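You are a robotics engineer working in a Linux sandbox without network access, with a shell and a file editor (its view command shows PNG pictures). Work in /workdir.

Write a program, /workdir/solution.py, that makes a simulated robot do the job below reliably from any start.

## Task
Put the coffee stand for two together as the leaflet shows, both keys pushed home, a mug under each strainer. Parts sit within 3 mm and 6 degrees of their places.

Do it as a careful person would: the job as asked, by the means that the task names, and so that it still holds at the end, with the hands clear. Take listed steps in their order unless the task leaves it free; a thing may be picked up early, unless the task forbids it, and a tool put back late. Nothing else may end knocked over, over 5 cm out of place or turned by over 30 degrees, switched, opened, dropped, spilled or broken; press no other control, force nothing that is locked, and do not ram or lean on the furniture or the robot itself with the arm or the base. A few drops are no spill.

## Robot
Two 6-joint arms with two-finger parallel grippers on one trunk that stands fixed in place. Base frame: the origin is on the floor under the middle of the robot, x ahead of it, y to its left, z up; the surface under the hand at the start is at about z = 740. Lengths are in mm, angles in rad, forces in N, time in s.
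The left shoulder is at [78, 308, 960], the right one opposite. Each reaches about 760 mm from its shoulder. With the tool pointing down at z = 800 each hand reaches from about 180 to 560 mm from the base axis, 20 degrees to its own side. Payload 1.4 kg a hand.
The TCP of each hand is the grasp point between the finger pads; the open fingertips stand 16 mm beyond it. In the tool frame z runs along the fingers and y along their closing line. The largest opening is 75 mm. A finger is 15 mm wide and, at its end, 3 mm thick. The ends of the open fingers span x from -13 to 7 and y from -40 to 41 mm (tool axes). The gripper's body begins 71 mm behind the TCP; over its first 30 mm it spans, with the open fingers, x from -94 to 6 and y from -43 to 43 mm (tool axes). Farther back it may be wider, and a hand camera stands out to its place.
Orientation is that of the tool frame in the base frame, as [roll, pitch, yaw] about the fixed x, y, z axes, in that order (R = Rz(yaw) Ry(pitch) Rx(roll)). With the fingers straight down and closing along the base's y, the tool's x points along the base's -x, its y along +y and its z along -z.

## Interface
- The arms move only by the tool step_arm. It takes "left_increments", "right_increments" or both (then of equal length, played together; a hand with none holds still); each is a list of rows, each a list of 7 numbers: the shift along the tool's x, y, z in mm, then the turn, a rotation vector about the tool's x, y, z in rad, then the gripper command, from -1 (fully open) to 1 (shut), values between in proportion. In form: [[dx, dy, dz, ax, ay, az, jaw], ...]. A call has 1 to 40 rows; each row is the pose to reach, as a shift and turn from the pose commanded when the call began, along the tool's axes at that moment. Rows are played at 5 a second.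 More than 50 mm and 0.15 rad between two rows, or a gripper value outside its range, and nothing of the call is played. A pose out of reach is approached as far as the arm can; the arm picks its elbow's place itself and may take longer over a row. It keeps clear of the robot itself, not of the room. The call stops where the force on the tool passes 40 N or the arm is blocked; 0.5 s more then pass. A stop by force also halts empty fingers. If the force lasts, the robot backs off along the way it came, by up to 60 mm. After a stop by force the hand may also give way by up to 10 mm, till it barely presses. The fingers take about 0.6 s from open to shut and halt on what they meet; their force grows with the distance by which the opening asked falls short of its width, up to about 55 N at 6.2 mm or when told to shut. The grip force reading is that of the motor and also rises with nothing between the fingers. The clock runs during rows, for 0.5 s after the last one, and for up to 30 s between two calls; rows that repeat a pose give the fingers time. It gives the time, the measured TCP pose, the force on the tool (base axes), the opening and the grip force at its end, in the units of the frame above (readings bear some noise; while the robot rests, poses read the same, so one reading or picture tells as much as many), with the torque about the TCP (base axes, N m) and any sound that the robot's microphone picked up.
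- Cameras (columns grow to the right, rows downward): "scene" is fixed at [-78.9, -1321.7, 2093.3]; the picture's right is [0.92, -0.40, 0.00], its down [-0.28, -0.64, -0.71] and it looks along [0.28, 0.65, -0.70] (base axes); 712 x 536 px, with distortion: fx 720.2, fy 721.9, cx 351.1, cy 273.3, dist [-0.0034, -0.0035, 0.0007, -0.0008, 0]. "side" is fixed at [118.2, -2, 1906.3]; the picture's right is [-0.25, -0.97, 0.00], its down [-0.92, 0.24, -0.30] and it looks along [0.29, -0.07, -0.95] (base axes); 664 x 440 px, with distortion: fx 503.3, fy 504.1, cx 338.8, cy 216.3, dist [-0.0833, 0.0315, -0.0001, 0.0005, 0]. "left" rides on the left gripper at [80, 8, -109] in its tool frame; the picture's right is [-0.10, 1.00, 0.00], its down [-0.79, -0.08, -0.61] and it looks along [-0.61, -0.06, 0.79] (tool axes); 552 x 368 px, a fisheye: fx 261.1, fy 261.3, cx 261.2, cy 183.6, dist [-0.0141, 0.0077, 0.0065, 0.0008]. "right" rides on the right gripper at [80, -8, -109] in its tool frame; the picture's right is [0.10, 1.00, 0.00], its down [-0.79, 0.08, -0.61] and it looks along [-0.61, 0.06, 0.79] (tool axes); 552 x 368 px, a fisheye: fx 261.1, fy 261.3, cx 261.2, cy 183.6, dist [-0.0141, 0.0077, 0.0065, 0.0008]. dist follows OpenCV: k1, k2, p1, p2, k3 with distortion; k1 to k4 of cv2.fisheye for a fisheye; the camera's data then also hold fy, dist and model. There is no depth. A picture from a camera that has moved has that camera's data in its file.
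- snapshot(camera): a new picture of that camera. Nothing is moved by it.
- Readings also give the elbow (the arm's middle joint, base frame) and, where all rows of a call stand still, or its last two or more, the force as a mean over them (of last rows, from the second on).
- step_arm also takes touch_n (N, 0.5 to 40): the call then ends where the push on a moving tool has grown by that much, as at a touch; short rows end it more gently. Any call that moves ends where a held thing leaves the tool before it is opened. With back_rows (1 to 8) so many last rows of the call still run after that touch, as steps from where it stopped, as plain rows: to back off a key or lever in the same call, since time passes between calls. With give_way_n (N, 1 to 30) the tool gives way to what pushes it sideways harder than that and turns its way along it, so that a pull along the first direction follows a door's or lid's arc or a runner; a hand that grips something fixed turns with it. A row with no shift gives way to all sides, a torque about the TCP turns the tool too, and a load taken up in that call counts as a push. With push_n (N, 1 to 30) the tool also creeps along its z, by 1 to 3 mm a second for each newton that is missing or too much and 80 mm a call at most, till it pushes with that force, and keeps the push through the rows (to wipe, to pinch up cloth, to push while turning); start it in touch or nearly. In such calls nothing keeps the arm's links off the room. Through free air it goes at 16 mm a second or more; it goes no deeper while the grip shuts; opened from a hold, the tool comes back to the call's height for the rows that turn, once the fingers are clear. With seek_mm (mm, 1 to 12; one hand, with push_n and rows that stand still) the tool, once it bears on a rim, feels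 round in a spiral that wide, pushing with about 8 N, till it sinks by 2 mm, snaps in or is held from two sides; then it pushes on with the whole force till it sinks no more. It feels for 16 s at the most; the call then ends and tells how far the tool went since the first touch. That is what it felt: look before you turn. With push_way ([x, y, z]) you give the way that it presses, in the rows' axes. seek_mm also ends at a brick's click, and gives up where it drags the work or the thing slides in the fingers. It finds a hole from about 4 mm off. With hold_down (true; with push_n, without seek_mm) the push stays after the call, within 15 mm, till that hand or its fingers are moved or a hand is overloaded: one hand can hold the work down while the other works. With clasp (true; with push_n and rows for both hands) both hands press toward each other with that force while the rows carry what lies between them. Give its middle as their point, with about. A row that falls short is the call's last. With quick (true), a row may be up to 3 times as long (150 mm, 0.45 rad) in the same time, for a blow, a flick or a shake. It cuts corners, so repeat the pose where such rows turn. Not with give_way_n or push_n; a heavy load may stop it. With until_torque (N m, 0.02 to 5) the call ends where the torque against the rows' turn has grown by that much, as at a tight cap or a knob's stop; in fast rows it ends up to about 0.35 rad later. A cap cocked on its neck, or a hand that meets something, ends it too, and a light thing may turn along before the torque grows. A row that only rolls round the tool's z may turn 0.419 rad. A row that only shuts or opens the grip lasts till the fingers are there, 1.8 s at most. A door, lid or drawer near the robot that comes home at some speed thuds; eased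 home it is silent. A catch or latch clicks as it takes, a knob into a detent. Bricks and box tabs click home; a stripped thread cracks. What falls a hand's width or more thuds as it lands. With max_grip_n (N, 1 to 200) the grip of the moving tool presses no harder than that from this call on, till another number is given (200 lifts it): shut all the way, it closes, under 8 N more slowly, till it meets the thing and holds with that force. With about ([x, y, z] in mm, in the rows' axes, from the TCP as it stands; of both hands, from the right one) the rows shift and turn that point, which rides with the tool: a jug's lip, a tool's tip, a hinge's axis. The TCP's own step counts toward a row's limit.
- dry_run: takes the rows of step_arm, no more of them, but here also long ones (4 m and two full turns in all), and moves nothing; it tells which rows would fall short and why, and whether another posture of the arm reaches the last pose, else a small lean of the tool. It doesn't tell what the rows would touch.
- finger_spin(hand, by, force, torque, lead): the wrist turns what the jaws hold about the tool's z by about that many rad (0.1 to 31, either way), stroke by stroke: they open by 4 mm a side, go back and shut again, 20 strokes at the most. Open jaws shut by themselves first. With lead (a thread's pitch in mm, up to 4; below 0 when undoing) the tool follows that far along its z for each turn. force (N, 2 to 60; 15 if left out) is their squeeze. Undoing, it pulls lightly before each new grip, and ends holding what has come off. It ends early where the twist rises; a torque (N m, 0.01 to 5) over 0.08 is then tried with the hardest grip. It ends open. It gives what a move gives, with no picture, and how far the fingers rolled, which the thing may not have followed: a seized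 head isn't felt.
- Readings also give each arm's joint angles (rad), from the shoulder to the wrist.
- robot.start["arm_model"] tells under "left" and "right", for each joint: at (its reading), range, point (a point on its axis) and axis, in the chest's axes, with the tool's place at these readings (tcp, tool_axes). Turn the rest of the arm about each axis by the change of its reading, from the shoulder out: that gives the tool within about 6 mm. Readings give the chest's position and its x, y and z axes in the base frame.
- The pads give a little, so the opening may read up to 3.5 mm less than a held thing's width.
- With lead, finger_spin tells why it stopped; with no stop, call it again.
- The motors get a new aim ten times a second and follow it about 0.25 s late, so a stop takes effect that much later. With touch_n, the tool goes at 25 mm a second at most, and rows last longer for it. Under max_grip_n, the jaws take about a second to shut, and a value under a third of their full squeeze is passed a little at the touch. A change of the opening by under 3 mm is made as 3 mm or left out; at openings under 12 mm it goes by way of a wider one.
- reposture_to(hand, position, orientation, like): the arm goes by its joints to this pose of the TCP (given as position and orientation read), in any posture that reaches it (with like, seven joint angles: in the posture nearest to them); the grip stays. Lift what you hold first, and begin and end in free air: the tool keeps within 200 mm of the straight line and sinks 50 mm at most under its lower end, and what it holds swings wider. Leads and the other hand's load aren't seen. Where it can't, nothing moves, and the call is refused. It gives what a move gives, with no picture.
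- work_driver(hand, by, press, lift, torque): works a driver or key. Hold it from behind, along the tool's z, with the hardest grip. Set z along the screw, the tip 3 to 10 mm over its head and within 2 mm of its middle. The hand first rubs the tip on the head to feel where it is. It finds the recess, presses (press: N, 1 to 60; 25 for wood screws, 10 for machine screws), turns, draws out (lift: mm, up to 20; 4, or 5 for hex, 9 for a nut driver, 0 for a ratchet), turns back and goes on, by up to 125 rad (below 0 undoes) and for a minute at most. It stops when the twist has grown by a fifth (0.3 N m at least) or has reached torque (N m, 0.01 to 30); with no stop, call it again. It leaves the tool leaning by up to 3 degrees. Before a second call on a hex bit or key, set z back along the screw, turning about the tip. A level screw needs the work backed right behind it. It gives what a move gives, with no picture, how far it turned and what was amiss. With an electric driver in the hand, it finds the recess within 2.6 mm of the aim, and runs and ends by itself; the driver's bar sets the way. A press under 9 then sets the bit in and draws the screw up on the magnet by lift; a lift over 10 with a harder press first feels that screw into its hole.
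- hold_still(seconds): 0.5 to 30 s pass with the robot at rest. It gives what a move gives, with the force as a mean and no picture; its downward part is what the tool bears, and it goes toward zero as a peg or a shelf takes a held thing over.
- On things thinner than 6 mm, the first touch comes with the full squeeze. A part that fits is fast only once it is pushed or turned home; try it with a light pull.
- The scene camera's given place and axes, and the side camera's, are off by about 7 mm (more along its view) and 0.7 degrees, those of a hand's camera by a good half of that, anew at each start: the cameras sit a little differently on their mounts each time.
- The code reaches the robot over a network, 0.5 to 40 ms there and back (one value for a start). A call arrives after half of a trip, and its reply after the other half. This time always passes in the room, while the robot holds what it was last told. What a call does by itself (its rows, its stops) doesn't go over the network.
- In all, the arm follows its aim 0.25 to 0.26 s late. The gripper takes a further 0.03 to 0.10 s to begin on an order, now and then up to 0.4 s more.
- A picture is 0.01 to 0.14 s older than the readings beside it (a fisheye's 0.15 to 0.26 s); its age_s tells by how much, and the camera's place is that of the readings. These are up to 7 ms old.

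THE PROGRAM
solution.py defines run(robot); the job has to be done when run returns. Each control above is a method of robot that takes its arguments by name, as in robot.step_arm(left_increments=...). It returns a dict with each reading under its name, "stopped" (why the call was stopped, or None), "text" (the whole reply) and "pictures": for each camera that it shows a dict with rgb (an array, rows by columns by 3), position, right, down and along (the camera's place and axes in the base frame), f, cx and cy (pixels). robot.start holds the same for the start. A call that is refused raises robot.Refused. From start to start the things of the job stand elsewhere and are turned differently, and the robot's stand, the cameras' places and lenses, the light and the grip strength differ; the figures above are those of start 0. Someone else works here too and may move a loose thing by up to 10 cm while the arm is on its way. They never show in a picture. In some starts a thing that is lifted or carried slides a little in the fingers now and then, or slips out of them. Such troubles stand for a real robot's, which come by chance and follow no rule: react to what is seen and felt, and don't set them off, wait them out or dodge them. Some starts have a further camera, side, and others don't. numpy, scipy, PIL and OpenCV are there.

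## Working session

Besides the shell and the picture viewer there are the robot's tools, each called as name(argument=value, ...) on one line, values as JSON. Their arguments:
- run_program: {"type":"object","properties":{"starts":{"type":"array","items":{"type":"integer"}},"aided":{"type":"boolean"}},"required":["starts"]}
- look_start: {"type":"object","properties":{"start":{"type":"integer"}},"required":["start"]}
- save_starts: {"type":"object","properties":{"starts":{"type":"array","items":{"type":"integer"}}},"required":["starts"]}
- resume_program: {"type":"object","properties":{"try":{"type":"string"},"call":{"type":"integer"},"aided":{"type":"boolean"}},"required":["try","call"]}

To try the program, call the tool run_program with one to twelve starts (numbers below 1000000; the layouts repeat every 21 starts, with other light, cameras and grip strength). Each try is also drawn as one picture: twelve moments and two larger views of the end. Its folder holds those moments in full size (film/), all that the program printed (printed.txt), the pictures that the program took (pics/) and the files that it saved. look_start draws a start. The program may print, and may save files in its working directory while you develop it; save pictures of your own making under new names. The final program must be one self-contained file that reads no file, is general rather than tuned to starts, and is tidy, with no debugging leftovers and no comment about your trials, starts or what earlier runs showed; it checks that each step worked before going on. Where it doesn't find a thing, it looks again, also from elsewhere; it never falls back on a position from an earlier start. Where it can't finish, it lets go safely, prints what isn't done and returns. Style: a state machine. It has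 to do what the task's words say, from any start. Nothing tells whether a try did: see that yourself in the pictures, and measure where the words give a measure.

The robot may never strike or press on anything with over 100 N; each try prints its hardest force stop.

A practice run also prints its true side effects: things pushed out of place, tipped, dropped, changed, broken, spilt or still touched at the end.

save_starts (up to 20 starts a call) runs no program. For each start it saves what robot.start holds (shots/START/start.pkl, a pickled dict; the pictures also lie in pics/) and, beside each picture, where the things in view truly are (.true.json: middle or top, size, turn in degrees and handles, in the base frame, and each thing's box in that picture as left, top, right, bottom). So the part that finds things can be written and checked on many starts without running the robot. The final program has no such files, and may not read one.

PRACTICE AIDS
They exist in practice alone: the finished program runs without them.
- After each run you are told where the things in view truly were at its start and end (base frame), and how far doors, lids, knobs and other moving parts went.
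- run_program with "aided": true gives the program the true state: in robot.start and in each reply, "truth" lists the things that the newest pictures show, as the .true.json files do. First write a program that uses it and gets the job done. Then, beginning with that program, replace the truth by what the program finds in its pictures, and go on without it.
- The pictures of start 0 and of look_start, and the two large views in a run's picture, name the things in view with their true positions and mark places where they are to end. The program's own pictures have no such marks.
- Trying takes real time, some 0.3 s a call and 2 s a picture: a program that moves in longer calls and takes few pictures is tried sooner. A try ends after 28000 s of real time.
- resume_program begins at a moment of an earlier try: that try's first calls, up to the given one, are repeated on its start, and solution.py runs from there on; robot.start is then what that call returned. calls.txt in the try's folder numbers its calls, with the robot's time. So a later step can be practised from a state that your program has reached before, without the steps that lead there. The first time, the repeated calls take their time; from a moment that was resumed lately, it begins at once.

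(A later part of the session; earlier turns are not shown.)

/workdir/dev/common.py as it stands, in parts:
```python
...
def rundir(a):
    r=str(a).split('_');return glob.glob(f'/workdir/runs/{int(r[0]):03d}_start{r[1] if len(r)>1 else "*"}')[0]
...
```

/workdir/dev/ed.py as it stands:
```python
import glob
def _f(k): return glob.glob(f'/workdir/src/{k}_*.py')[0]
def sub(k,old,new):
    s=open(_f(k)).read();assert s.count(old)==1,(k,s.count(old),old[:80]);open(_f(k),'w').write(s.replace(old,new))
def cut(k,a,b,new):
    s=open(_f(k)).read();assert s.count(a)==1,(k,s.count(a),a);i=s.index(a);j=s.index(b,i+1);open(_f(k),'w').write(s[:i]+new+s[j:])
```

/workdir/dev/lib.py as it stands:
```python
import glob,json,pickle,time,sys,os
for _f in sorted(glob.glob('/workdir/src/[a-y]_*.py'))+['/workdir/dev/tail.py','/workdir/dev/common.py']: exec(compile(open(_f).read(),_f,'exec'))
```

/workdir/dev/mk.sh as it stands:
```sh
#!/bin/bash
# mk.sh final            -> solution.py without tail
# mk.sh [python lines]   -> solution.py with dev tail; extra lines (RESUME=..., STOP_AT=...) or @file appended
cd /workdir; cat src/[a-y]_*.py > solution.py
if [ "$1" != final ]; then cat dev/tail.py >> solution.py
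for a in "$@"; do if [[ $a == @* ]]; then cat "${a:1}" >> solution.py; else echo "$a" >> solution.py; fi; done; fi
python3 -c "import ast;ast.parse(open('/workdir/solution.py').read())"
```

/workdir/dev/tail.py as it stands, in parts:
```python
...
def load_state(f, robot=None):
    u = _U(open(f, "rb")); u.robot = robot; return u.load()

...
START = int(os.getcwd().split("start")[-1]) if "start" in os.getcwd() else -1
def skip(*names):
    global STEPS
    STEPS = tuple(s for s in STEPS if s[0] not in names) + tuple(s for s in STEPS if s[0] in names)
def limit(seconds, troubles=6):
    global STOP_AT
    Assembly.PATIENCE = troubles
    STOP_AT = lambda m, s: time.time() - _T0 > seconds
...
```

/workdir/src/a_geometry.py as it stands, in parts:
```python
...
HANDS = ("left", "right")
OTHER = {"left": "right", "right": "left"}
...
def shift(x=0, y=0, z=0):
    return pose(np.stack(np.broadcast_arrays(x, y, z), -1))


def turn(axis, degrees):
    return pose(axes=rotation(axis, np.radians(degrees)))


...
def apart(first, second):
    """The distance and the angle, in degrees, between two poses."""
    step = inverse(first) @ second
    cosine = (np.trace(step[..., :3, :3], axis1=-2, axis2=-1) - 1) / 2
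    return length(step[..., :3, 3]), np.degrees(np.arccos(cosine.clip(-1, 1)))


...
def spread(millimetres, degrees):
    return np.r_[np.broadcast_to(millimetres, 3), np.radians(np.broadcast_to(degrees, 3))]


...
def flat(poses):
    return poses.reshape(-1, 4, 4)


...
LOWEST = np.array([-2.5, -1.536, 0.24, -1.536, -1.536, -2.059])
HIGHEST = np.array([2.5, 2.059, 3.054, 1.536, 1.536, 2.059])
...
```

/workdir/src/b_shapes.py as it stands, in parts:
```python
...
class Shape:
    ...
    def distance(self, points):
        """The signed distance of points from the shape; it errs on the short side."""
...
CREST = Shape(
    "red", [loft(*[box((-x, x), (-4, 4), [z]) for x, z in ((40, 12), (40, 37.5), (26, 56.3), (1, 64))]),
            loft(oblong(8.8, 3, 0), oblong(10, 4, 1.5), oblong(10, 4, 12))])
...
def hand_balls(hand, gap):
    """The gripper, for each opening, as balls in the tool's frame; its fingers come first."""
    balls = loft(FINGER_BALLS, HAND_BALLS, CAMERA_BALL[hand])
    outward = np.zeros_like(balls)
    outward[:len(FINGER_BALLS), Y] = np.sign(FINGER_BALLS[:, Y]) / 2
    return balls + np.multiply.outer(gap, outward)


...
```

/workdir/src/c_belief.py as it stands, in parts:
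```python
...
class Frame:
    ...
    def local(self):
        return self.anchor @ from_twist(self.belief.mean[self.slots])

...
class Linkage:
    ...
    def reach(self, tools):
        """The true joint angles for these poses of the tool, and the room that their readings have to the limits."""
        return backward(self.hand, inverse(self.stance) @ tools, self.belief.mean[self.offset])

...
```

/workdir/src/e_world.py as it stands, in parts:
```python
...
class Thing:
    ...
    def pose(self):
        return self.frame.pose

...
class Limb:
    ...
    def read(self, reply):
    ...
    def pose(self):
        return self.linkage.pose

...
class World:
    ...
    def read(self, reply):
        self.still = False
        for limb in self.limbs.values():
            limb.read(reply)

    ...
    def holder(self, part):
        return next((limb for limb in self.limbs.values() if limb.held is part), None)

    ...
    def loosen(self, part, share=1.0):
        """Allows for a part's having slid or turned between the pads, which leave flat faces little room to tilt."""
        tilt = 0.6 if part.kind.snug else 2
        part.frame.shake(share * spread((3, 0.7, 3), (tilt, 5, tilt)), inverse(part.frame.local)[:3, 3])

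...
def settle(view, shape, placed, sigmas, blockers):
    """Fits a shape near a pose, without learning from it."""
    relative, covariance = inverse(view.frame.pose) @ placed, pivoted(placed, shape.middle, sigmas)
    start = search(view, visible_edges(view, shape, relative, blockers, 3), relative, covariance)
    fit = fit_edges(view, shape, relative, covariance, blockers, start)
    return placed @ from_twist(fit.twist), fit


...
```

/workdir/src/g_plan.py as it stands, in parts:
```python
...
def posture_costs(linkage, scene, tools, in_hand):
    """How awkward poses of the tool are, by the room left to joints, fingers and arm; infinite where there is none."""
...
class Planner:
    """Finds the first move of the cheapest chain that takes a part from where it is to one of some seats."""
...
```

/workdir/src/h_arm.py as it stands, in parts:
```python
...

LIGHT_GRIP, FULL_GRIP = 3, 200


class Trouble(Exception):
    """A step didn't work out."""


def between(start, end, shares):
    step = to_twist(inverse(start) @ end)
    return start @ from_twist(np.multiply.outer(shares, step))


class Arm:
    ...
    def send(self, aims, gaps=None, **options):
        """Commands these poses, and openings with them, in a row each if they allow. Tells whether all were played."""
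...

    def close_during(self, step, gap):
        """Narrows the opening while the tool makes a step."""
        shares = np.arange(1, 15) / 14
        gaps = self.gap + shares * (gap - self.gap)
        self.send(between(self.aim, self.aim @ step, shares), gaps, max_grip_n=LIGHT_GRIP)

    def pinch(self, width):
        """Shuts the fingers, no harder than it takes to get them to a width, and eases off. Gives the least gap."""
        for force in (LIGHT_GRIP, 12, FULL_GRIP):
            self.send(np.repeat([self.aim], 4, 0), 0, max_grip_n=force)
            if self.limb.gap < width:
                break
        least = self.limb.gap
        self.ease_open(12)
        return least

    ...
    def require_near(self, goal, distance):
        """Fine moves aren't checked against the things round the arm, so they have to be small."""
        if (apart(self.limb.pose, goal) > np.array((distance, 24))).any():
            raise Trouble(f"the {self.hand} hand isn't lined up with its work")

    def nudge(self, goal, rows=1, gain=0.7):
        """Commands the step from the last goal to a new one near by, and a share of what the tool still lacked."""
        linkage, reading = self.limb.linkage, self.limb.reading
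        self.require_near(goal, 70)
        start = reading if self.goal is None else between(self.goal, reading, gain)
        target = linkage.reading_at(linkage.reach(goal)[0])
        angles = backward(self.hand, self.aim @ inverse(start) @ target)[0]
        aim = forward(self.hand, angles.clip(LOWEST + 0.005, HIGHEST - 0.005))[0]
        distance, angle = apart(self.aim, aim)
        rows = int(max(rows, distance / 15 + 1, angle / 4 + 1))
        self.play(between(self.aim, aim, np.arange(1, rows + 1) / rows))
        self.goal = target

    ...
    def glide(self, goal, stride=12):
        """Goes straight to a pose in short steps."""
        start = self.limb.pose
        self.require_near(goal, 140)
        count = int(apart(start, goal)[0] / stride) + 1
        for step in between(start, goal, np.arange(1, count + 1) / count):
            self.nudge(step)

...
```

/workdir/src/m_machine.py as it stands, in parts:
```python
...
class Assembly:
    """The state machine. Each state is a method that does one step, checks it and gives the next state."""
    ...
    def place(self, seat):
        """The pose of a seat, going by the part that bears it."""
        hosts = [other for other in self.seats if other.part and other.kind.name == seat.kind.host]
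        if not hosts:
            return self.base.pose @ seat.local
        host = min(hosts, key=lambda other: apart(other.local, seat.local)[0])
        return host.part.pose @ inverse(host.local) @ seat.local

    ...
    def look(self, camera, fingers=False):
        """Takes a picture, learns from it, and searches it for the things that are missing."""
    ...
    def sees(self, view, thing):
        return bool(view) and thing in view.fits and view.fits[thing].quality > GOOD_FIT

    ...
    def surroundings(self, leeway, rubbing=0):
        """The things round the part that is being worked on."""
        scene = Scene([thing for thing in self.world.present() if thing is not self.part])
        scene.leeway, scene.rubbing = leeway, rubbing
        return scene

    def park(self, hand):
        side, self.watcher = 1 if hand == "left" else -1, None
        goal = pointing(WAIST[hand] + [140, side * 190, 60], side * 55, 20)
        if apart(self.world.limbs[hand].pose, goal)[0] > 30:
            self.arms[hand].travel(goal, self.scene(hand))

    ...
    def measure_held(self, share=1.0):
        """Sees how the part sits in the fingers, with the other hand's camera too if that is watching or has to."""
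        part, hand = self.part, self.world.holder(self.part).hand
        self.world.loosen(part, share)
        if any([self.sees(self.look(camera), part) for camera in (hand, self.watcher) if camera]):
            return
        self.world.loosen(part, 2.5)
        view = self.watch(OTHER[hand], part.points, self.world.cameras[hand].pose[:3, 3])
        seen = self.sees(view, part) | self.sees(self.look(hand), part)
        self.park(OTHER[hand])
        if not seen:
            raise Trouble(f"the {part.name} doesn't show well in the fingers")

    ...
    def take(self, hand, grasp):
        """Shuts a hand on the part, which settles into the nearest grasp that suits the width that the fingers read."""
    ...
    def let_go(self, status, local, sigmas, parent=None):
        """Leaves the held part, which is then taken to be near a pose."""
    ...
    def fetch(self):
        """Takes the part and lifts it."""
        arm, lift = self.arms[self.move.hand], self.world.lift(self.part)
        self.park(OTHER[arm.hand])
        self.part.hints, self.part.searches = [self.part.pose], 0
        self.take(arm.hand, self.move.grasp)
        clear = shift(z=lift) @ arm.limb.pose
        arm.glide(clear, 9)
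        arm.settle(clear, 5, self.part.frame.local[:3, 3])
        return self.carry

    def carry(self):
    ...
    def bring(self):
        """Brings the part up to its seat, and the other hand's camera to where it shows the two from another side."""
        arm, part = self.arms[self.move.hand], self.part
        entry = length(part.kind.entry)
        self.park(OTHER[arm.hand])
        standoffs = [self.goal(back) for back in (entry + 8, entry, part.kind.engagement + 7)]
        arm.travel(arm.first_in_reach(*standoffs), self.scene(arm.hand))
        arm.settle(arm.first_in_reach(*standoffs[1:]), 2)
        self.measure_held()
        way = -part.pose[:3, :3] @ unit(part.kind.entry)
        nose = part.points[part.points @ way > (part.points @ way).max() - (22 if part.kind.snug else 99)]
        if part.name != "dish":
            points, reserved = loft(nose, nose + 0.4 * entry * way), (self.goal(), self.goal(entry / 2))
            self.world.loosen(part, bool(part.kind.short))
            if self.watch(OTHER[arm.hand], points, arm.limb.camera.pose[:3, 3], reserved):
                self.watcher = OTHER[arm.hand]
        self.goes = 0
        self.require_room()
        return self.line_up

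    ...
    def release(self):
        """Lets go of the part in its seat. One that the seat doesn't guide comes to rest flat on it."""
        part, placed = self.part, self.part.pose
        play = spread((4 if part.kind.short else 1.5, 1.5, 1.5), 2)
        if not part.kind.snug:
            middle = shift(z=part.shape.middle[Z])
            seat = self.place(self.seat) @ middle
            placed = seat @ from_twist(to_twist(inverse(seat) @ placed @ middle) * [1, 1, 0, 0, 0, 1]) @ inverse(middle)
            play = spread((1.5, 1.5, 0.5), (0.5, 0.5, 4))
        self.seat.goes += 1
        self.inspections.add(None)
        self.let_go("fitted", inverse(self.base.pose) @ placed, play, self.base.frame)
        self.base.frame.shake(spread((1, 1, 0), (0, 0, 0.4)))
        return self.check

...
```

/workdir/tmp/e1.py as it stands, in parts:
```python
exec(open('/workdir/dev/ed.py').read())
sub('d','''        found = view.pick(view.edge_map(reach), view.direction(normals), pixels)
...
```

```bash
cd /workdir; export OMP_NUM_THREADS=1; cat > dev/t_slant.py <<'EOF'
exec(open('/workdir/dev/lib.py').read())
np.set_printoptions(precision=2,suppress=True,linewidth=200)
m,st=load_state(glob.glob(rundir('26_74')+'/ck/1069_fetch.pkl')[0]);w=m.world;p=m.part
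sc=m.surroundings(1);pl=Planner(w,p,sc);G=pl.grasps;ok=np.flatnonzero(np.isfinite(pl.taking[1]));print(len(ok),len(G),len(p.kind.grasps))
sl=np.degrees(np.arccos(np.abs(G.tools[ok,1,1])))
for order,name in ((np.argsort(pl.taking[1,ok]),'cost'),(np.argsort(sl),'slant'),(np.argsort(-np.abs(G.tools[ok,0,3])),'edge')):
    print(name)
    for j in order[:7]:
        i=ok[j];A,R=w.limbs['right'].linkage.reach(p.pose@G.tools[i]);print('  cost %.1f slant %.0f'%(pl.taking[1,i],sl[j]),'tcp',G.tools[i,:3,3].round(),'z',G.tools[i,:3,2],'y',G.tools[i,:3,1],'J',np.degrees(A).round(),'room %.2f'%R)
print(np.degrees(LOWEST),np.degrees(HIGHEST))
EOF
python3 dev/t_slant.py; grep -n "^HOLDER" -A3 src/b_shapes.py
```

```text
180 1761 1570
cost
  cost 7.0 slant 28 tcp [30.  5. 49.] z [-0.79 -0.42 -0.44] y [ 0.25 -0.88  0.39] J [ 27.  83.  32.  11. -39.  50.] room 0.11
  cost 7.2 slant 35 tcp [21.  5. 47.] z [-0.83 -0.4  -0.39] y [ 0.13 -0.82  0.56] J [ 26.  82.  39.   2. -42.  60.] room 0.21
  cost 7.3 slant 29 tcp [26.  5. 51.] z [-0.84 -0.38 -0.39] y [ 0.19 -0.87  0.45] J [ 27.  84.  33.   7. -43.  54.] room 0.12
  cost 7.4 slant 33 tcp [28.  5. 50.] z [-0.84 -0.4  -0.38] y [ 0.17 -0.84  0.51] J [ 27.  81.  40.   1. -43.  57.] room 0.23
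  cost 7.4 slant 32 tcp [28.  6. 50.] z [-0.74 -0.5  -0.46] y [ 0.31 -0.85  0.43] J [ 25.  78.  42.   4. -32.  48.] room 0.26
  cost 7.5 slant 27 tcp [23.  5. 46.] z [-0.81 -0.42 -0.41] y [ 0.28 -0.89  0.36] J [ 26.  85.  31.   8. -40.  46.] room 0.10
  cost 7.5 slant 36 tcp [21.  5. 48.] z [-0.85 -0.39 -0.36] y [ 0.13 -0.81  0.57] J [ 27.  82.  40.  -0. -44.  60.] room 0.23
slant
  cost 8.4 slant 25 tcp [29.  5. 49.] z [-0.81 -0.41 -0.42] y [ 0.32 -0.91  0.28] J [ 27.  87.  26.  13. -41.  42.] room 0.05
  cost 7.5 slant 27 tcp [23.  5. 46.] z [-0.81 -0.42 -0.41] y [ 0.28 -0.89  0.36] J [ 26.  85.  31.   8. -40.  46.] room 0.10
  cost 9.4 slant 27 tcp [41.  6. 36.] z [-0.74 -0.46 -0.5 ] y [ 0.39 -0.89  0.25] J [ 27.  86.  26.  16. -34.  40.] room 0.05
  cost 7.0 slant 28 tcp [30.  5. 49.] z [-0.79 -0.42 -0.44] y [ 0.25 -0.88  0.39] J [ 27.  83.  32.  11. -39.  50.] room 0.11
  cost 8.4 slant 28 tcp [25.  6. 52.] z [-0.76 -0.45 -0.47] y [ 0.3  -0.88  0.36] J [ 26.  84.  29.  14. -35.  47.] room 0.07
  cost 8.7 slant 28 tcp [21.  5. 48.] z [-0.85 -0.37 -0.37] y [ 0.19 -0.88  0.43] J [ 27.  87.  28.   8. -45.  52.] room 0.07
  cost 12.5 slant 28 tcp [38.  6. 35.] z [-0.75 -0.46 -0.48] y [ 0.44 -0.88  0.16] J [ 27.  89.  21.  17. -35.  33.] room 0.02
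edge
  cost 8.9 slant 31 tcp [42.  6. 36.] z [-0.7  -0.5  -0.51] y [ 0.47 -0.86  0.2 ] J [ 26.  84.  31.  13. -30.  34.] room 0.10
  cost 9.4 slant 27 tcp [41.  6. 36.] z [-0.74 -0.46 -0.5 ] y [ 0.39 -0.89  0.25] J [ 27.  86.  26.  16. -34.  40.] room 0.05
  cost 9.9 slant 33 tcp [41.  7. 35.] z [-0.68 -0.54 -0.5 ] y [ 0.48 -0.84  0.26] J [ 26.  80.  40.   6. -28.  36.] room 0.23
  cost 10.8 slant 36 tcp [39.  7. 34.] z [-0.65 -0.57 -0.49] y [ 0.56 -0.8   0.19] J [ 25.  79.  42.   4. -25.  29.] room 0.25
  cost 9.4 slant 30 tcp [38.  5. 39.] z [-0.79 -0.4  -0.47] y [ 0.15 -0.86  0.48] J [ 27.  84.  32.  13. -40.  60.] room 0.11
  cost 8.4 slant 34 tcp [38.  7. 39.] z [-0.68 -0.54 -0.49] y [ 0.52 -0.83  0.19] J [ 26.  81.  37.   7. -28.  31.] room 0.18
  cost 12.5 slant 28 tcp [38.  6. 35.] z [-0.75 -0.46 -0.48] y [ 0.44 -0.88  0.16] J [ 27.  89.  21.  17. -35.  33.] room 0.02
[-143.24  -88.01   13.75  -88.01  -88.01 -117.97] [143.24 117.97 174.98  88.01  88.01 117.97]
202:HOLDER = Shape("table", [], [], [box((-45, 45), (5, 15), (0, 20)), box((-45, 45), (-15, -5), (0, 20)),
203-                                 box((-56, 56), (-15, 15), (0, 3.5))])
204-BATTENS = Shape("table", [], [], [box(x, (105, 205), (0, 10.5)) for x in ((-105, -95), (-18, 18), (95, 105))])
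205-LEAFLET = Shape("white", [carry(shift(z=4.5) @ turn(X, 59), box((-210, 210), (0, 297), (-2, 0)))])
```

```bash
cd /workdir; export OMP_NUM_THREADS=1; python3 - <<'EOF'
exec(open('/workdir/dev/ed.py').read())
sub('h','''LIGHT_GRIP, FULL_GRIP = 3, 200


class Trouble(Exception):
    """A step didn't work out."""
''','''LIGHT_GRIP, EASY_GRIP, FULL_GRIP = 3, 12, 200
MOST_LEAD = 70  # how far a fine move's command may get ahead of the tool


class Trouble(Exception):
    """A step didn't work out."""


class HeldBack(Trouble):
    """A hand doesn't follow its command."""
''')
sub('h','''    def close_during(self''','''    def squeeze(self, force):
        self.send(np.repeat([self.aim], 4, 0), 0, max_grip_n=force)

    def close_during(self''')
sub('h','''        for force in (LIGHT_GRIP, 12, FULL_GRIP):
            self.send(np.repeat([self.aim], 4, 0), 0, max_grip_n=force)
''','''        for force in (LIGHT_GRIP, EASY_GRIP, FULL_GRIP):
            self.squeeze(force)
''')
sub('h','''        self.require_near(goal, 70)
''','''        self.require_near(goal, 70)
        if apart(self.aim, reading)[0] > MOST_LEAD:
            self.play(between(self.aim, reading, [0.3, 0.6, 0.9]))
            raise HeldBack(f"the {self.hand} hand is held back")
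''')
sub('m','''        """Takes the part and lifts it."""
        arm, lift = self.arms[self.move.hand], self.world.lift(self.part)
        self.park(OTHER[arm.hand])
        self.part.hints, self.part.searches = [self.part.pose], 0
        self.take(arm.hand, self.move.grasp)
        clear = shift(z=lift) @ arm.limb.pose
        arm.glide(clear, 9)
        arm.settle(clear, 5, self.part.frame.local[:3, 3])
        return self.carry
''','''        """Takes the part and lifts it. A hard grip at a slant would make the crest bind in its holder."""
        arm, part, lift = self.arms[self.move.hand], self.part, self.world.lift(self.part)
        self.park(OTHER[arm.hand])
        part.hints, part.searches = [part.pose], 0
        self.take(arm.hand, self.move.grasp)
        askew = part.name == "crest" and arm.limb.gap > arm.limb.grasp.widths + 1
        if askew:
            arm.squeeze(BIND_GRIP)
        clear = shift(z=lift) @ arm.limb.pose
        try:
            arm.glide(clear, 9)
            arm.settle(clear, 5, part.frame.local[:3, 3])
        except HeldBack:
            self.let_go("loose", part.hints[0], spread(3, 4))
            raise
        finally:
            if askew and arm.limb.held:
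                arm.squeeze(FULL_GRIP)
        return self.carry
''')
sub('m','''            self.world.loosen(part, bool(part.kind.short))
''','''            self.world.loosen(part, part.kind.snug)
''')
sub('m','''        if any([self.sees(self.look(camera), part) for camera in (hand, self.watcher) if camera]):''',
'''        cameras = (self.watcher, hand) if part.name == "crest" else (hand, self.watcher)
        if any([self.sees(self.look(camera), part) for camera in cameras if camera]):''')
sub('m','''        """Lets go of the part in its seat. One that the seat doesn't guide comes to rest flat on it."""
        part, placed = self.part, self.part.pose
        play = spread((4 if part.kind.short else 1.5, 1.5, 1.5), 2)
        if not part.kind.snug:
''','''        """Lets go of the part in its seat. It may sink the rest of the way; if it isn't guided, it settles flat."""
        part = self.part
        sink = (self.place(self.seat) - part.pose)[Z, 3] / 2
        placed = shift(z=sink) @ part.pose
        play = spread((4 if part.kind.short else 1.5, 1.5, max(1.5, -sink)), 2)
        if not part.kind.snug:
''')
EOF
cat > tmp/cfg.py <<'EOF'
limit(1200,8)
skip('dish','mug','post','board','key','strainer')
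Assembly.inspect=lambda m: m.choose
BIND_GRIP=(200,4,12)[(START//21)%3]; MOST_LEAD=130
STOP_AT=lambda m,s: time.time()-_T0>900 or s in ('bring','set_down','hand_over')
EOF
dev/mk.sh @tmp/cfg.py; python3 -c "print([11+21*k for k in range(3,15)])"
```

```text
[74, 95, 116, 137, 158, 179, 200, 221, 242, 263, 284, 305]
```

run_program(starts=[1019,1040,1061,1082,1103,1124,1145,1166,1187], aided=true)

```text
start 1019: the program ran to its end; ended at 236 s after 150 calls; force stops 0; side effects: duo crest is still touched; picture: runs/027_start1019/film.png
truly, at the start (base frame, mm): stand post middle [553.0, -103.0, 749.0], turned 138.0 degrees; wooden key middle [760.0, -332.0, 750.0], turned -50.0 degrees; drip dish middle [343.0, -150.0, 748.0], turned 43.0 degrees; blue enamel mug middle [336.0, -661.0, 771.0], turned 52.0 degrees; strainer cone middle [80.0, -573.0, 812.0], turned -45.0 degrees; stand post middle [652.0, -69.0, 749.0], turned 127.0 degrees; wooden key middle [492.0, 124.0, 750.0], turned -50.0 degrees; drip dish middle [202.0, -174.0, 748.0], turned -32.0 degrees; blue enamel mug middle [202.0, -487.0, 771.0], turned -161.0 degrees; strainer cone middle [148.0, -641.0, 812.0], turned -45.0 degrees; top board middle [512.0, -420.0, 759.0], turned -139.0 degrees; painted crest middle [750.0, -71.0, 776.0], turned -45.0 degrees; stand base middle [421.0, -279.0, 756.0], turned -135.0 degrees
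truly, at the end (base frame, mm): stand post middle [553.0, -103.0, 749.0], turned 138.0 degrees; wooden key middle [760.0, -332.0, 750.0], turned -50.0 degrees; drip dish middle [343.0, -150.0, 748.0], turned 43.0 degrees; blue enamel mug middle [336.0, -661.0, 771.0], turned 52.0 degrees; strainer cone middle [80.0, -573.0, 812.0], turned -45.0 degrees; stand post middle [652.0, -69.0, 749.0], turned 127.0 degrees; wooden key middle [492.0, 124.0, 750.0], turned -50.0 degrees; drip dish middle [202.0, -174.0, 748.0], turned -32.0 degrees; blue enamel mug middle [202.0, -487.0, 771.0], turned -161.0 degrees; strainer cone middle [148.0, -641.0, 812.0], turned -45.0 degrees; top board middle [512.0, -420.0, 759.0], turned -139.0 degrees; painted crest middle [747.0, -73.0, 779.0], turned -45.0 degrees; stand base middle [421.0, -279.0, 756.0], turned -135.0 degrees
Trouble: the crest has left the fingers
Trouble: the crest has left the fingers
Trouble: the right arm was stopped

start 1040: the program ran to its end; ended at 128 s after 76 calls; force stops 0; side effects: duo crest is still touched; picture: runs/027_start1040/film.png
truly, at the start (base frame, mm): stand post middle [553.0, -103.0, 749.0], turned 138.0 degrees; wooden key middle [760.0, -332.0, 750.0], turned -50.0 degrees; drip dish middle [343.0, -150.0, 748.0], turned 43.0 degrees; blue enamel mug middle [336.0, -661.0, 771.0], turned 52.0 degrees; strainer cone middle [80.0, -573.0, 812.0], turned -45.0 degrees; stand post middle [652.0, -69.0, 749.0], turned 127.0 degrees; wooden key middle [492.0, 124.0, 750.0], turned -50.0 degrees; drip dish middle [202.0, -174.0, 748.0], turned -32.0 degrees; blue enamel mug middle [202.0, -487.0, 771.0], turned -161.0 degrees; strainer cone middle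 [148.0, -641.0, 812.0], turned -45.0 degrees; top board middle [512.0, -420.0, 759.0], turned -139.0 degrees; painted crest middle [750.0, -71.0, 776.0], turned -45.0 degrees; stand base middle [421.0, -279.0, 756.0], turned -135.0 degrees
truly, at the end (base frame, mm): stand post middle [553.0, -103.0, 749.0], turned 138.0 degrees; wooden key middle [760.0, -332.0, 750.0], turned -50.0 degrees; drip dish middle [343.0, -150.0, 748.0], turned 43.0 degrees; blue enamel mug middle [336.0, -661.0, 771.0], turned 52.0 degrees; strainer cone middle [80.0, -573.0, 812.0], turned -45.0 degrees; stand post middle [652.0, -69.0, 749.0], turned 127.0 degrees; wooden key middle [492.0, 124.0, 750.0], turned -50.0 degrees; drip dish middle [202.0, -174.0, 748.0], turned -32.0 degrees; blue enamel mug middle [202.0, -487.0, 771.0], turned -161.0 degrees; strainer cone middle [148.0, -641.0, 812.0], turned -45.0 degrees; top board middle [512.0, -420.0, 759.0], turned -139.0 degrees; painted crest middle [749.0, -73.0, 777.0], turned -45.0 degrees; stand base middle [421.0, -279.0, 756.0], turned -135.0 degrees
Trouble: the right arm was stopped

start 1061: the program ran to its end; ended at 272 s after 164 calls; force stops 0; side effects: none; picture: runs/027_start1061/film.png
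truly, at the start (base frame, mm): stand post middle [553.0, -103.0, 749.0], turned 138.0 degrees; wooden key middle [760.0, -332.0, 750.0], turned -50.0 degrees; drip dish middle [343.0, -150.0, 748.0], turned 43.0 degrees; blue enamel mug middle [336.0, -661.0, 771.0], turned 52.0 degrees; strainer cone middle [80.0, -573.0, 812.0], turned -45.0 degrees; stand post middle [652.0, -69.0, 749.0], turned 127.0 degrees; wooden key middle [492.0, 124.0, 750.0], turned -50.0 degrees; drip dish middle [202.0, -174.0, 748.0], turned -32.0 degrees; blue enamel mug middle [202.0, -487.0, 771.0], turned -161.0 degrees; strainer cone middle [148.0, -641.0, 812.0], turned -45.0 degrees; top board middle [512.0, -420.0, 759.0], turned -139.0 degrees; painted crest middle [750.0, -71.0, 776.0], turned -45.0 degrees; stand base middle [421.0, -279.0, 756.0], turned -135.0 degrees; leaflet middle [664.0, -612.0, 873.0], turned -143.0 degrees
truly, at the end (base frame, mm): stand post middle [553.0, -103.0, 749.0], turned 138.0 degrees; wooden key middle [760.0, -332.0, 750.0], turned -50.0 degrees; drip dish middle [343.0, -150.0, 748.0], turned 43.0 degrees; blue enamel mug middle [336.0, -661.0, 771.0], turned 52.0 degrees; strainer cone middle [80.0, -573.0, 812.0], turned -45.0 degrees; stand post middle [652.0, -69.0, 749.0], turned 127.0 degrees; wooden key middle [492.0, 124.0, 750.0], turned -50.0 degrees; drip dish middle [202.0, -174.0, 748.0], turned -32.0 degrees; blue enamel mug middle [202.0, -487.0, 771.0], turned -161.0 degrees; strainer cone middle [148.0, -641.0, 812.0], turned -45.0 degrees; top board middle [512.0, -420.0, 759.0], turned -139.0 degrees; painted crest middle [750.0, -71.0, 776.0], turned -45.0 degrees; leaflet middle [664.0, -612.0, 873.0], turned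 -143.0 degrees; stand base middle [421.0, -279.0, 756.0], turned -135.0 degrees
Trouble: the crest has left the fingers
Trouble: the crest has left the fingers
Trouble: the crest has left the fingers
Trouble: the crest has left the fingers
Trouble: the crest has left the fingers
Trouble: the crest has left the fingers
Not done: crest, dish, dish, mug, mug, post, post, board, key, key, strainer, strainer

start 1082: the program ran to its end; ended at 135 s after 78 calls; force stops 0; side effects: duo crest is still touched; picture: runs/027_start1082/film.png
truly, at the start (base frame, mm): stand post middle [553.0, -103.0, 749.0], turned 138.0 degrees; wooden key middle [760.0, -332.0, 750.0], turned -50.0 degrees; drip dish middle [343.0, -150.0, 748.0], turned 43.0 degrees; blue enamel mug middle [336.0, -661.0, 771.0], turned 52.0 degrees; strainer cone middle [80.0, -573.0, 812.0], turned -45.0 degrees; stand post middle [652.0, -69.0, 749.0], turned 127.0 degrees; wooden key middle [492.0, 124.0, 750.0], turned -50.0 degrees; drip dish middle [202.0, -174.0, 748.0], turned -32.0 degrees; blue enamel mug middle [202.0, -487.0, 771.0], turned -161.0 degrees; strainer cone middle [148.0, -641.0, 812.0], turned -45.0 degrees; top board middle [512.0, -420.0, 759.0], turned -139.0 degrees; painted crest middle [750.0, -71.0, 776.0], turned -45.0 degrees; stand base middle [421.0, -279.0, 756.0], turned -135.0 degrees
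truly, at the end (base frame, mm): stand post middle [553.0, -103.0, 749.0], turned 138.0 degrees; wooden key middle [760.0, -332.0, 750.0], turned -50.0 degrees; drip dish middle [343.0, -150.0, 748.0], turned 43.0 degrees; blue enamel mug middle [336.0, -661.0, 771.0], turned 52.0 degrees; strainer cone middle [80.0, -573.0, 812.0], turned -45.0 degrees; stand post middle [652.0, -69.0, 749.0], turned 127.0 degrees; wooden key middle [492.0, 124.0, 750.0], turned -50.0 degrees; drip dish middle [202.0, -174.0, 748.0], turned -32.0 degrees; blue enamel mug middle [202.0, -487.0, 771.0], turned -161.0 degrees; strainer cone middle [148.0, -641.0, 812.0], turned -45.0 degrees; top board middle [512.0, -420.0, 759.0], turned -139.0 degrees; painted crest middle [739.0, -80.0, 783.0], turned -46.0 degrees; stand base middle [421.0, -279.0, 756.0], turned -135.0 degrees
Trouble: the right arm was stopped

start 1103: the program ran to its end; ended at 373 s after 220 calls; force stops 0; side effects: none; picture: runs/027_start1103/film.png
truly, at the start (base frame, mm): stand post middle [553.0, -103.0, 749.0], turned 138.0 degrees; wooden key middle [760.0, -332.0, 750.0], turned -50.0 degrees; drip dish middle [343.0, -150.0, 748.0], turned 43.0 degrees; blue enamel mug middle [336.0, -661.0, 771.0], turned 52.0 degrees; strainer cone middle [80.0, -573.0, 812.0], turned -45.0 degrees; stand post middle [652.0, -69.0, 749.0], turned 127.0 degrees; wooden key middle [492.0, 124.0, 750.0], turned -50.0 degrees; drip dish middle [202.0, -174.0, 748.0], turned -32.0 degrees; blue enamel mug middle [202.0, -487.0, 771.0], turned -161.0 degrees; strainer cone middle [148.0, -641.0, 812.0], turned -45.0 degrees; top board middle [512.0, -420.0, 759.0], turned -139.0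 degrees; painted crest middle [750.0, -71.0, 776.0], turned -45.0 degrees; stand base middle [421.0, -279.0, 756.0], turned -135.0 degrees
truly, at the end (base frame, mm): stand post middle [553.0, -103.0, 749.0], turned 138.0 degrees; wooden key middle [760.0, -332.0, 750.0], turned -50.0 degrees; drip dish middle [343.0, -150.0, 748.0], turned 43.0 degrees; blue enamel mug middle [336.0, -661.0, 771.0], turned 52.0 degrees; strainer cone middle [80.0, -573.0, 812.0], turned -45.0 degrees; stand post middle [652.0, -69.0, 749.0], turned 127.0 degrees; wooden key middle [492.0, 124.0, 750.0], turned -50.0 degrees; drip dish middle [202.0, -174.0, 748.0], turned -32.0 degrees; blue enamel mug middle [202.0, -487.0, 771.0], turned -161.0 degrees; strainer cone middle [148.0, -641.0, 812.0], turned -45.0 degrees; top board middle [512.0, -420.0, 759.0], turned -139.0 degrees; painted crest middle [751.0, -72.0, 776.0], turned -45.0 degrees; leaflet middle [664.0, -612.0, 873.0], turned -143.0 degrees; stand base middle [421.0, -279.0, 756.0], turned -135.0 degrees
Trouble: the crest has left the fingers
Trouble: the crest has left the fingers
Trouble: the fingers don't hold the crest
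Trouble: the crest has left the fingers
Trouble: the crest has left the fingers
Trouble: the crest has left the fingers
Not done: crest, dish, dish, mug, mug, post, post, board, key, key, strainer, strainer

start 1124: the program ran to its end; ended at 283 s after 180 calls; force stops 0; side effects: none; picture: runs/027_start1124/film.png
truly, at the start (base frame, mm): stand post middle [553.0, -103.0, 749.0], turned 138.0 degrees; wooden key middle [760.0, -332.0, 750.0], turned -50.0 degrees; drip dish middle [343.0, -150.0, 748.0], turned 43.0 degrees; blue enamel mug middle [336.0, -661.0, 771.0], turned 52.0 degrees; strainer cone middle [80.0, -573.0, 812.0], turned -45.0 degrees; stand post middle [652.0, -69.0, 749.0], turned 127.0 degrees; wooden key middle [492.0, 124.0, 750.0], turned -50.0 degrees; drip dish middle [202.0, -174.0, 748.0], turned -32.0 degrees; blue enamel mug middle [202.0, -487.0, 771.0], turned -161.0 degrees; strainer cone middle [148.0, -641.0, 812.0], turned -45.0 degrees; top board middle [512.0, -420.0, 759.0], turned -139.0 degrees; painted crest middle [750.0, -71.0, 776.0], turned -45.0 degrees; stand base middle [421.0, -279.0, 756.0], turned -135.0 degrees
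truly, at the end (base frame, mm): stand post middle [553.0, -103.0, 749.0], turned 138.0 degrees; wooden key middle [760.0, -332.0, 750.0], turned -50.0 degrees; drip dish middle [343.0, -150.0, 748.0], turned 43.0 degrees; blue enamel mug middle [336.0, -661.0, 771.0], turned 52.0 degrees; strainer cone middle [80.0, -573.0, 812.0], turned -45.0 degrees; stand post middle [652.0, -69.0, 749.0], turned 127.0 degrees; wooden key middle [492.0, 124.0, 750.0], turned -50.0 degrees; drip dish middle [202.0, -174.0, 748.0], turned -32.0 degrees; blue enamel mug middle [202.0, -487.0, 771.0], turned -161.0 degrees; strainer cone middle [148.0, -641.0, 812.0], turned -45.0 degrees; top board middle [512.0, -420.0, 759.0], turned -139.0 degrees; painted crest middle [749.0, -70.0, 776.0], turned -45.0 degrees; leaflet middle [664.0, -612.0, 873.0], turned -143.0 degrees; stand base middle [421.0, -279.0, 756.0], turned -135.0 degrees
Trouble: the right arm was stopped
Trouble: the right arm was stopped
Trouble: the crest has left the fingers
Trouble: the crest has left the fingers
Trouble: the crest has left the fingers
Trouble: the crest has left the fingers
Not done: crest, dish, dish, mug, mug, post, post, board, key, key, strainer, strainer

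start 1145: the program ran to its end; ended at 138 s after 83 calls; force stops 0; side effects: duo crest is still touched; picture: runs/027_start1145/film.png
truly, at the start (base frame, mm): stand post middle [553.0, -103.0, 749.0], turned 138.0 degrees; wooden key middle [760.0, -332.0, 750.0], turned -50.0 degrees; drip dish middle [343.0, -150.0, 748.0], turned 43.0 degrees; blue enamel mug middle [336.0, -661.0, 771.0], turned 52.0 degrees; strainer cone middle [80.0, -573.0, 812.0], turned -45.0 degrees; stand post middle [652.0, -69.0, 749.0], turned 127.0 degrees; wooden key middle [492.0, 124.0, 750.0], turned -50.0 degrees; drip dish middle [202.0, -174.0, 748.0], turned -32.0 degrees; blue enamel mug middle [202.0, -487.0, 771.0], turned -161.0 degrees; strainer cone middle [148.0, -641.0, 812.0], turned -45.0 degrees; top board middle [512.0, -420.0, 759.0], turned -139.0 degrees; painted crest middle [750.0, -71.0, 776.0], turned -45.0 degrees; stand base middle [421.0, -279.0, 756.0], turned -135.0 degrees
truly, at the end (base frame, mm): stand post middle [553.0, -103.0, 749.0], turned 138.0 degrees; wooden key middle [760.0, -332.0, 750.0], turned -50.0 degrees; drip dish middle [343.0, -150.0, 748.0], turned 43.0 degrees; blue enamel mug middle [336.0, -661.0, 771.0], turned 52.0 degrees; strainer cone middle [80.0, -573.0, 812.0], turned -45.0 degrees; stand post middle [652.0, -69.0, 749.0], turned 127.0 degrees; wooden key middle [492.0, 124.0, 750.0], turned -50.0 degrees; drip dish middle [202.0, -174.0, 748.0], turned -32.0 degrees; blue enamel mug middle [202.0, -487.0, 771.0], turned -161.0 degrees; strainer cone middle [148.0, -641.0, 812.0], turned -45.0 degrees; top board middle [512.0, -420.0, 759.0], turned -139.0 degrees; painted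 crest middle [739.0, -79.0, 784.0], turned -45.0 degrees; stand base middle [421.0, -279.0, 756.0], turned -135.0 degrees
Trouble: the right arm was stopped

start 1166: the program ran to its end; ended at 215 s after 127 calls; force stops 0; side effects: duo crest is still touched; picture: runs/027_start1166/film.png
truly, at the start (base frame, mm): stand post middle [553.0, -103.0, 749.0], turned 138.0 degrees; wooden key middle [760.0, -332.0, 750.0], turned -50.0 degrees; drip dish middle [343.0, -150.0, 748.0], turned 43.0 degrees; blue enamel mug middle [336.0, -661.0, 771.0], turned 52.0 degrees; strainer cone middle [80.0, -573.0, 812.0], turned -45.0 degrees; stand post middle [652.0, -69.0, 749.0], turned 127.0 degrees; wooden key middle [492.0, 124.0, 750.0], turned -50.0 degrees; drip dish middle [202.0, -174.0, 748.0], turned -32.0 degrees; blue enamel mug middle [202.0, -487.0, 771.0], turned -161.0 degrees; strainer cone middle [148.0, -641.0, 812.0], turned -45.0 degrees; top board middle [512.0, -420.0, 759.0], turned -139.0 degrees; painted crest middle [750.0, -71.0, 776.0], turned -45.0 degrees; stand base middle [421.0, -279.0, 756.0], turned -135.0 degrees
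truly, at the end (base frame, mm): stand post middle [553.0, -103.0, 749.0], turned 138.0 degrees; wooden key middle [760.0, -332.0, 750.0], turned -50.0 degrees; drip dish middle [343.0, -150.0, 748.0], turned 43.0 degrees; blue enamel mug middle [336.0, -661.0, 771.0], turned 52.0 degrees; strainer cone middle [80.0, -573.0, 812.0], turned -45.0 degrees; stand post middle [652.0, -69.0, 749.0], turned 127.0 degrees; wooden key middle [492.0, 124.0, 750.0], turned -50.0 degrees; drip dish middle [202.0, -174.0, 748.0], turned -32.0 degrees; blue enamel mug middle [202.0, -487.0, 771.0], turned -161.0 degrees; strainer cone middle [148.0, -641.0, 812.0], turned -45.0 degrees; top board middle [512.0, -420.0, 759.0], turned -139.0 degrees; painted crest middle [748.0, -73.0, 779.0], turned -45.0 degrees; stand base middle [421.0, -279.0, 756.0], turned -135.0 degrees
Trouble: the right arm was stopped
Trouble: the right arm was stopped
Trouble: the crest doesn't show well in the fingers

start 1187: the program ran to its end; ended at 283 s after 177 calls; force stops 0; side effects: none; picture: runs/027_start1187/film.png
truly, at the start (base frame, mm): stand post middle [553.0, -103.0, 749.0], turned 138.0 degrees; wooden key middle [760.0, -332.0, 750.0], turned -50.0 degrees; drip dish middle [343.0, -150.0, 748.0], turned 43.0 degrees; blue enamel mug middle [336.0, -661.0, 771.0], turned 52.0 degrees; strainer cone middle [80.0, -573.0, 812.0], turned -45.0 degrees; stand post middle [652.0, -69.0, 749.0], turned 127.0 degrees; wooden key middle [492.0, 124.0, 750.0], turned -50.0 degrees; drip dish middle [202.0, -174.0, 748.0], turned -32.0 degrees; blue enamel mug middle [202.0, -487.0, 771.0], turned -161.0 degrees; strainer cone middle [148.0, -641.0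, 812.0], turned -45.0 degrees; top board middle [512.0, -420.0, 759.0], turned -139.0 degrees; painted crest middle [750.0, -71.0, 776.0], turned -45.0 degrees; stand base middle [421.0, -279.0, 756.0], turned -135.0 degrees
truly, at the end (base frame, mm): stand post middle [553.0, -103.0, 749.0], turned 138.0 degrees; wooden key middle [760.0, -332.0, 750.0], turned -50.0 degrees; drip dish middle [343.0, -150.0, 748.0], turned 43.0 degrees; blue enamel mug middle [336.0, -661.0, 771.0], turned 52.0 degrees; strainer cone middle [80.0, -573.0, 812.0], turned -45.0 degrees; stand post middle [652.0, -69.0, 749.0], turned 127.0 degrees; wooden key middle [492.0, 124.0, 750.0], turned -50.0 degrees; drip dish middle [202.0, -174.0, 748.0], turned -32.0 degrees; blue enamel mug middle [202.0, -487.0, 771.0], turned -161.0 degrees; strainer cone middle [148.0, -641.0, 812.0], turned -45.0 degrees; top board middle [512.0, -420.0, 759.0], turned -139.0 degrees; painted crest middle [756.0, -76.0, 776.0], turned -45.0 degrees; leaflet middle [664.0, -612.0, 873.0], turned -143.0 degrees; stand base middle [421.0, -279.0, 756.0], turned -135.0 degrees
Trouble: the crest has left the fingers
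Trouble: the crest has left the fingers
Trouble: the crest has left the fingers
Trouble: the crest has left the fingers
Trouble: the crest has left the fingers
Trouble: the crest has left the fingers
Not done: crest, dish, dish, mug, mug, post, post, board, key, key, strainer, strainer
```

```bash
cd /workdir; export OMP_NUM_THREADS=1; cat > dev/t_slant2.py <<'EOF'
exec(open('/workdir/dev/lib.py').read())
np.set_printoptions(precision=2,suppress=True,linewidth=200)
for run in ('26_74','27_1019','27_1103'):
  f=sorted(glob.glob(rundir(run)+'/ck/*_fetch.pkl'));f=[x for x in f if load_state(x)[0].part.name=='crest'][0]
  m,st=load_state(f);w=m.world;p=m.part;sc=m.surroundings(1);print(run,p.pose[:3,3],p.pose[:3,0])
  s=-np.sign(p.pose[0,0]);n=400000;R=np.random.default_rng(1)
  # fingertip middle at (x,z) in the crest's plane
  x=R.uniform(5,40,n);z=R.uniform(24,60,n);pitch=R.uniform(0,50,n);yaw=R.uniform(-35,35,n);roll=R.uniform(-35,35,n)
  inside=-CREST.distance(np.c_[x,0*x,z]*[1,1,1]) 
  poly=np.array([(40,12),(40,37.5),(26,56.3),(1,64),(-1,64),(-40,12)],np.float32);edge=np.array([cv2.pointPolygonTest(poly,(float(a),float(b)),True) for a,b in zip(x,z)])
  for hand in HANDS:
    L=w.limbs[hand].linkage
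    for flip in (0,180):
      T=turn(Z,90-90*s)@shift(x,0,z)@turn(Z,yaw)@turn(Y,-90-pitch)@turn(Z,roll+flip)@shift(3,0,-16)
      A,room=L.reach(p.pose@T);ok=np.flatnonzero((room>0.015)&(edge>3))
      if len(ok): ok=ok[np.isfinite(posture_costs(L,sc,p.pose@T[ok[:60000]],hand_balls(hand,30.)))] if len(ok)<60000 else ok
      if not len(ok): continue
      sl=np.degrees(np.arccos(np.abs(T[ok,1,1])))
      for least in (3,6,9,12,16):
        k=np.flatnonzero(edge[ok]>least)
        if len(k):
          j=k[sl[k].argmin()];i=ok[j];print('  ',hand,flip,'overlap>',least,len(k),'slant %.0f x %.0f z %.0f pitch %.0f yaw %.0f roll %.0f room %.2f'%(sl[j],x[i],z[i],pitch[i],yaw[i],roll[i],room[i]),np.degrees(A[i]).round())
EOF
timeout 550 python3 dev/t_slant2.py; sed -n '/^def backward/,/^class\|^def [a-z]/p' src/a_geometry.py | head -50; grep -n "def reach" -A12 src/c_belief.py
```

```text
26_74 [743.09 -69.33 744.08] [-0.7   0.71  0.01]
   left 180 overlap> 3 1754 slant 6 x 29 z 46 pitch 23 yaw 6 roll 4 room 0.03 [-25.  89.  23.   3. -13.   9.]
   left 180 overlap> 6 783 slant 10 x 30 z 40 pitch 24 yaw 6 roll 11 room 0.02 [-26.  90.  21.   4. -13.  16.]
   left 180 overlap> 9 287 slant 13 x 27 z 39 pitch 24 yaw 13 roll 12 room 0.02 [-27.  90.  21.   4.  -5.  13.]
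   left 180 overlap> 12 88 slant 20 x 18 z 44 pitch 20 yaw 10 roll 21 room 0.02 [-27.  91.  22.  -2.  -8.  23.]
   left 180 overlap> 16 10 slant 25 x 24 z 32 pitch 23 yaw 12 roll 28 room 0.02 [-28.  92.  22.   1.  -5.  29.]
   right 180 overlap> 3 2661 slant 22 x 25 z 50 pitch 21 yaw 23 roll 13 room 0.03 [ 30.  88.  23.  12. -47.  38.]
   right 180 overlap> 6 1860 slant 23 x 21 z 44 pitch 23 yaw 25 roll 14 room 0.02 [ 29.  89.  21.  14. -44.  39.]
   right 180 overlap> 9 1240 slant 23 x 21 z 44 pitch 23 yaw 25 roll 14 room 0.02 [ 29.  89.  21.  14. -44.  39.]
   right 180 overlap> 12 760 slant 24 x 22 z 41 pitch 25 yaw 27 roll 15 room 0.03 [ 28.  88.  23.  15. -41.  40.]
   right 180 overlap> 16 357 slant 25 x 16 z 37 pitch 26 yaw 27 roll 16 room 0.02 [ 27.  89.  22.  16. -40.  41.]
27_1019 [754.13 -73.44 744.4 ] [-0.72  0.7   0.  ]
   left 180 overlap> 3 759 slant 11 x 21 z 55 pitch 20 yaw 6 roll 11 room 0.03 [-26.  90.  23.  -2. -12.  15.]
   left 180 overlap> 6 336 slant 14 x 28 z 41 pitch 24 yaw 10 roll 14 room 0.02 [-27.  91.  21.   2.  -7.  17.]
   left 180 overlap> 9 113 slant 19 x 29 z 37 pitch 24 yaw 12 roll 20 room 0.03 [-28.  90.  23.   1.  -4.  22.]
   left 180 overlap> 12 27 slant 25 x 27 z 33 pitch 23 yaw 7 roll 27 room 0.03 [-27.  91.  24.  -1. -10.  31.]
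   left 180 overlap> 16 5 slant 30 x 19 z 39 pitch 20 yaw 10 roll 32 room 0.02 [-28.  93.  21.  -4.  -5.  34.]
   right 180 overlap> 3 1071 slant 23 x 25 z 51 pitch 28 yaw 26 roll 15 room 0.02 [ 28.  87.  21.  20. -39.  42.]
   right 180 overlap> 6 683 slant 24 x 21 z 48 pitch 28 yaw 26 roll 21 room 0.04 [ 27.  86.  24.  18. -39.  47.]
   right 180 overlap> 9 401 slant 25 x 10 z 52 pitch 27 yaw 28 roll 18 room 0.04 [ 26.  85.  25.  16. -37.  42.]
   right 180 overlap> 12 202 slant 25 x 21 z 42 pitch 30 yaw 28 roll 22 room 0.04 [ 27.  86.  25.  19. -36.  47.]
   right 180 overlap> 16 87 slant 27 x 19 z 37 pitch 31 yaw 29 roll 27 room 0.06 [ 26.  85.  28.  17. -34.  52.]
27_1103 [746.72 -82.31 744.14] [-0.7   0.71  0.  ]
   left 180 overlap> 3 1013 slant 6 x 29 z 46 pitch 23 yaw 6 roll 4 room 0.03 [-26.  89.  23.   2. -12.   9.]
   left 180 overlap> 6 480 slant 10 x 30 z 40 pitch 24 yaw 6 roll 11 room 0.02 [-26.  90.  22.   3. -12.  16.]
   left 180 overlap> 9 186 slant 15 x 21 z 46 pitch 21 yaw 12 roll 15 room 0.02 [-28.  91.  22.  -1.  -4.  16.]
   left 180 overlap> 12 53 slant 25 x 27 z 33 pitch 23 yaw 7 roll 27 room 0.06 [-27.  89.  27.  -3. -10.  31.]
   left 180 overlap> 16 7 slant 29 x 23 z 33 pitch 22 yaw 15 roll 31 room 0.04 [-30.  91.  25.  -4.   0.  31.]
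   right 180 overlap> 3 1193 slant 23 x 22 z 54 pitch 27 yaw 26 roll 14 room 0.02 [ 28.  87.  21.  20. -41.  41.]
   right 180 overlap> 6 763 slant 24 x 21 z 48 pitch 28 yaw 26 roll 21 room 0.05 [ 27.  84.  26.  17. -40.  47.]
   right 180 overlap> 9 461 slant 25 x 10 z 52 pitch 27 yaw 28 roll 18 room 0.06 [ 26.  84.  27.  15. -38.  42.]
   right 180 overlap> 12 248 slant 25 x 17 z 46 pitch 30 yaw 29 roll 21 room 0.03 [ 26.  85.  24.  20. -36.  46.]
   right 180 overlap> 16 112 slant 26 x 20 z 35 pitch 32 yaw 30 roll 23 room 0.02 [ 25.  86.  22.  22. -33.  48.]
def backward(hand, tools, offset=0):
    """The joint angles for these tool poses, and the room left to the nearest limit (below 0: out of reach)."""
    wrist = tools[..., :3, 3] - tools[..., :3, :3] @ WRIST_TO_TCP - WAIST[hand]
    waist = np.arctan2(wrist[..., Y], wrist[..., X])
    axes = rotation(Z, -waist) @ tools[..., :3, :3] @ FLANGE.T
    slope = np.arctan2(-axes[..., 2, 0], axes[..., 0, 0])
    yaw, roll = np.arcsin(axes[..., 1, 0].clip(-1, 1)), np.arctan2(-axes[..., 1, 2], axes[..., 1, 1])
    out = length(wrist[..., :2]) - SHOULDER - WRIST_LINK * np.cos(slope)
    up = wrist[..., Z] + WRIST_LINK * np.sin(slope)
    span, forearm = np.hypot(out, up), length(FOREARM)
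    bend = np.arccos(((span ** 2 - UPPER_ARM ** 2 - forearm ** 2) / (2 * UPPER_ARM * forearm)).clip(-1, 1))
    shoulder = np.arctan2(out, up) - np.arctan2(forearm * np.sin(bend), UPPER_ARM + forearm * np.cos(bend))
    elbow = bend + np.arctan2(FOREARM[Z], FOREARM[X])
    angles = np.stack([waist, shoulder, elbow, slope - shoulder - elbow + np.pi / 2, yaw, roll], -1)
    room = np.minimum(angles - offset - LOWEST, HIGHEST - angles + offset)
    room[..., 2] = np.minimum(room[..., 2], (UPPER_ARM + forearm - span) / 60)
    return angles, room.min(-1)


def gravity_torques(points, directions, tool, load):
115:    def reach(self, tools):
116-        """The true joint angles for these poses of the tool, and the room that their readings have to the limits."""
117-        return backward(self.hand, inverse(self.stance) @ tools, self.belief.mean[self.offset])
118-
119-    def reading_at(self, angles):
120-        """The pose that is read, and to be commanded, where the joints truly have these angles."""
121-        return forward(self.hand, angles - self.slack(angles))[0]
122-
123-    def jacobian(self):
124-        _, points, directions = forward(self.hand, self.true_angles)
125-        screws = adjoint(self.stance) @ np.c_[np.cross(points, directions), directions].T
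126-        rows = self.foot.jacobian()
127-        rows[:, self.offset] = rows[:, self.play] = screws
```

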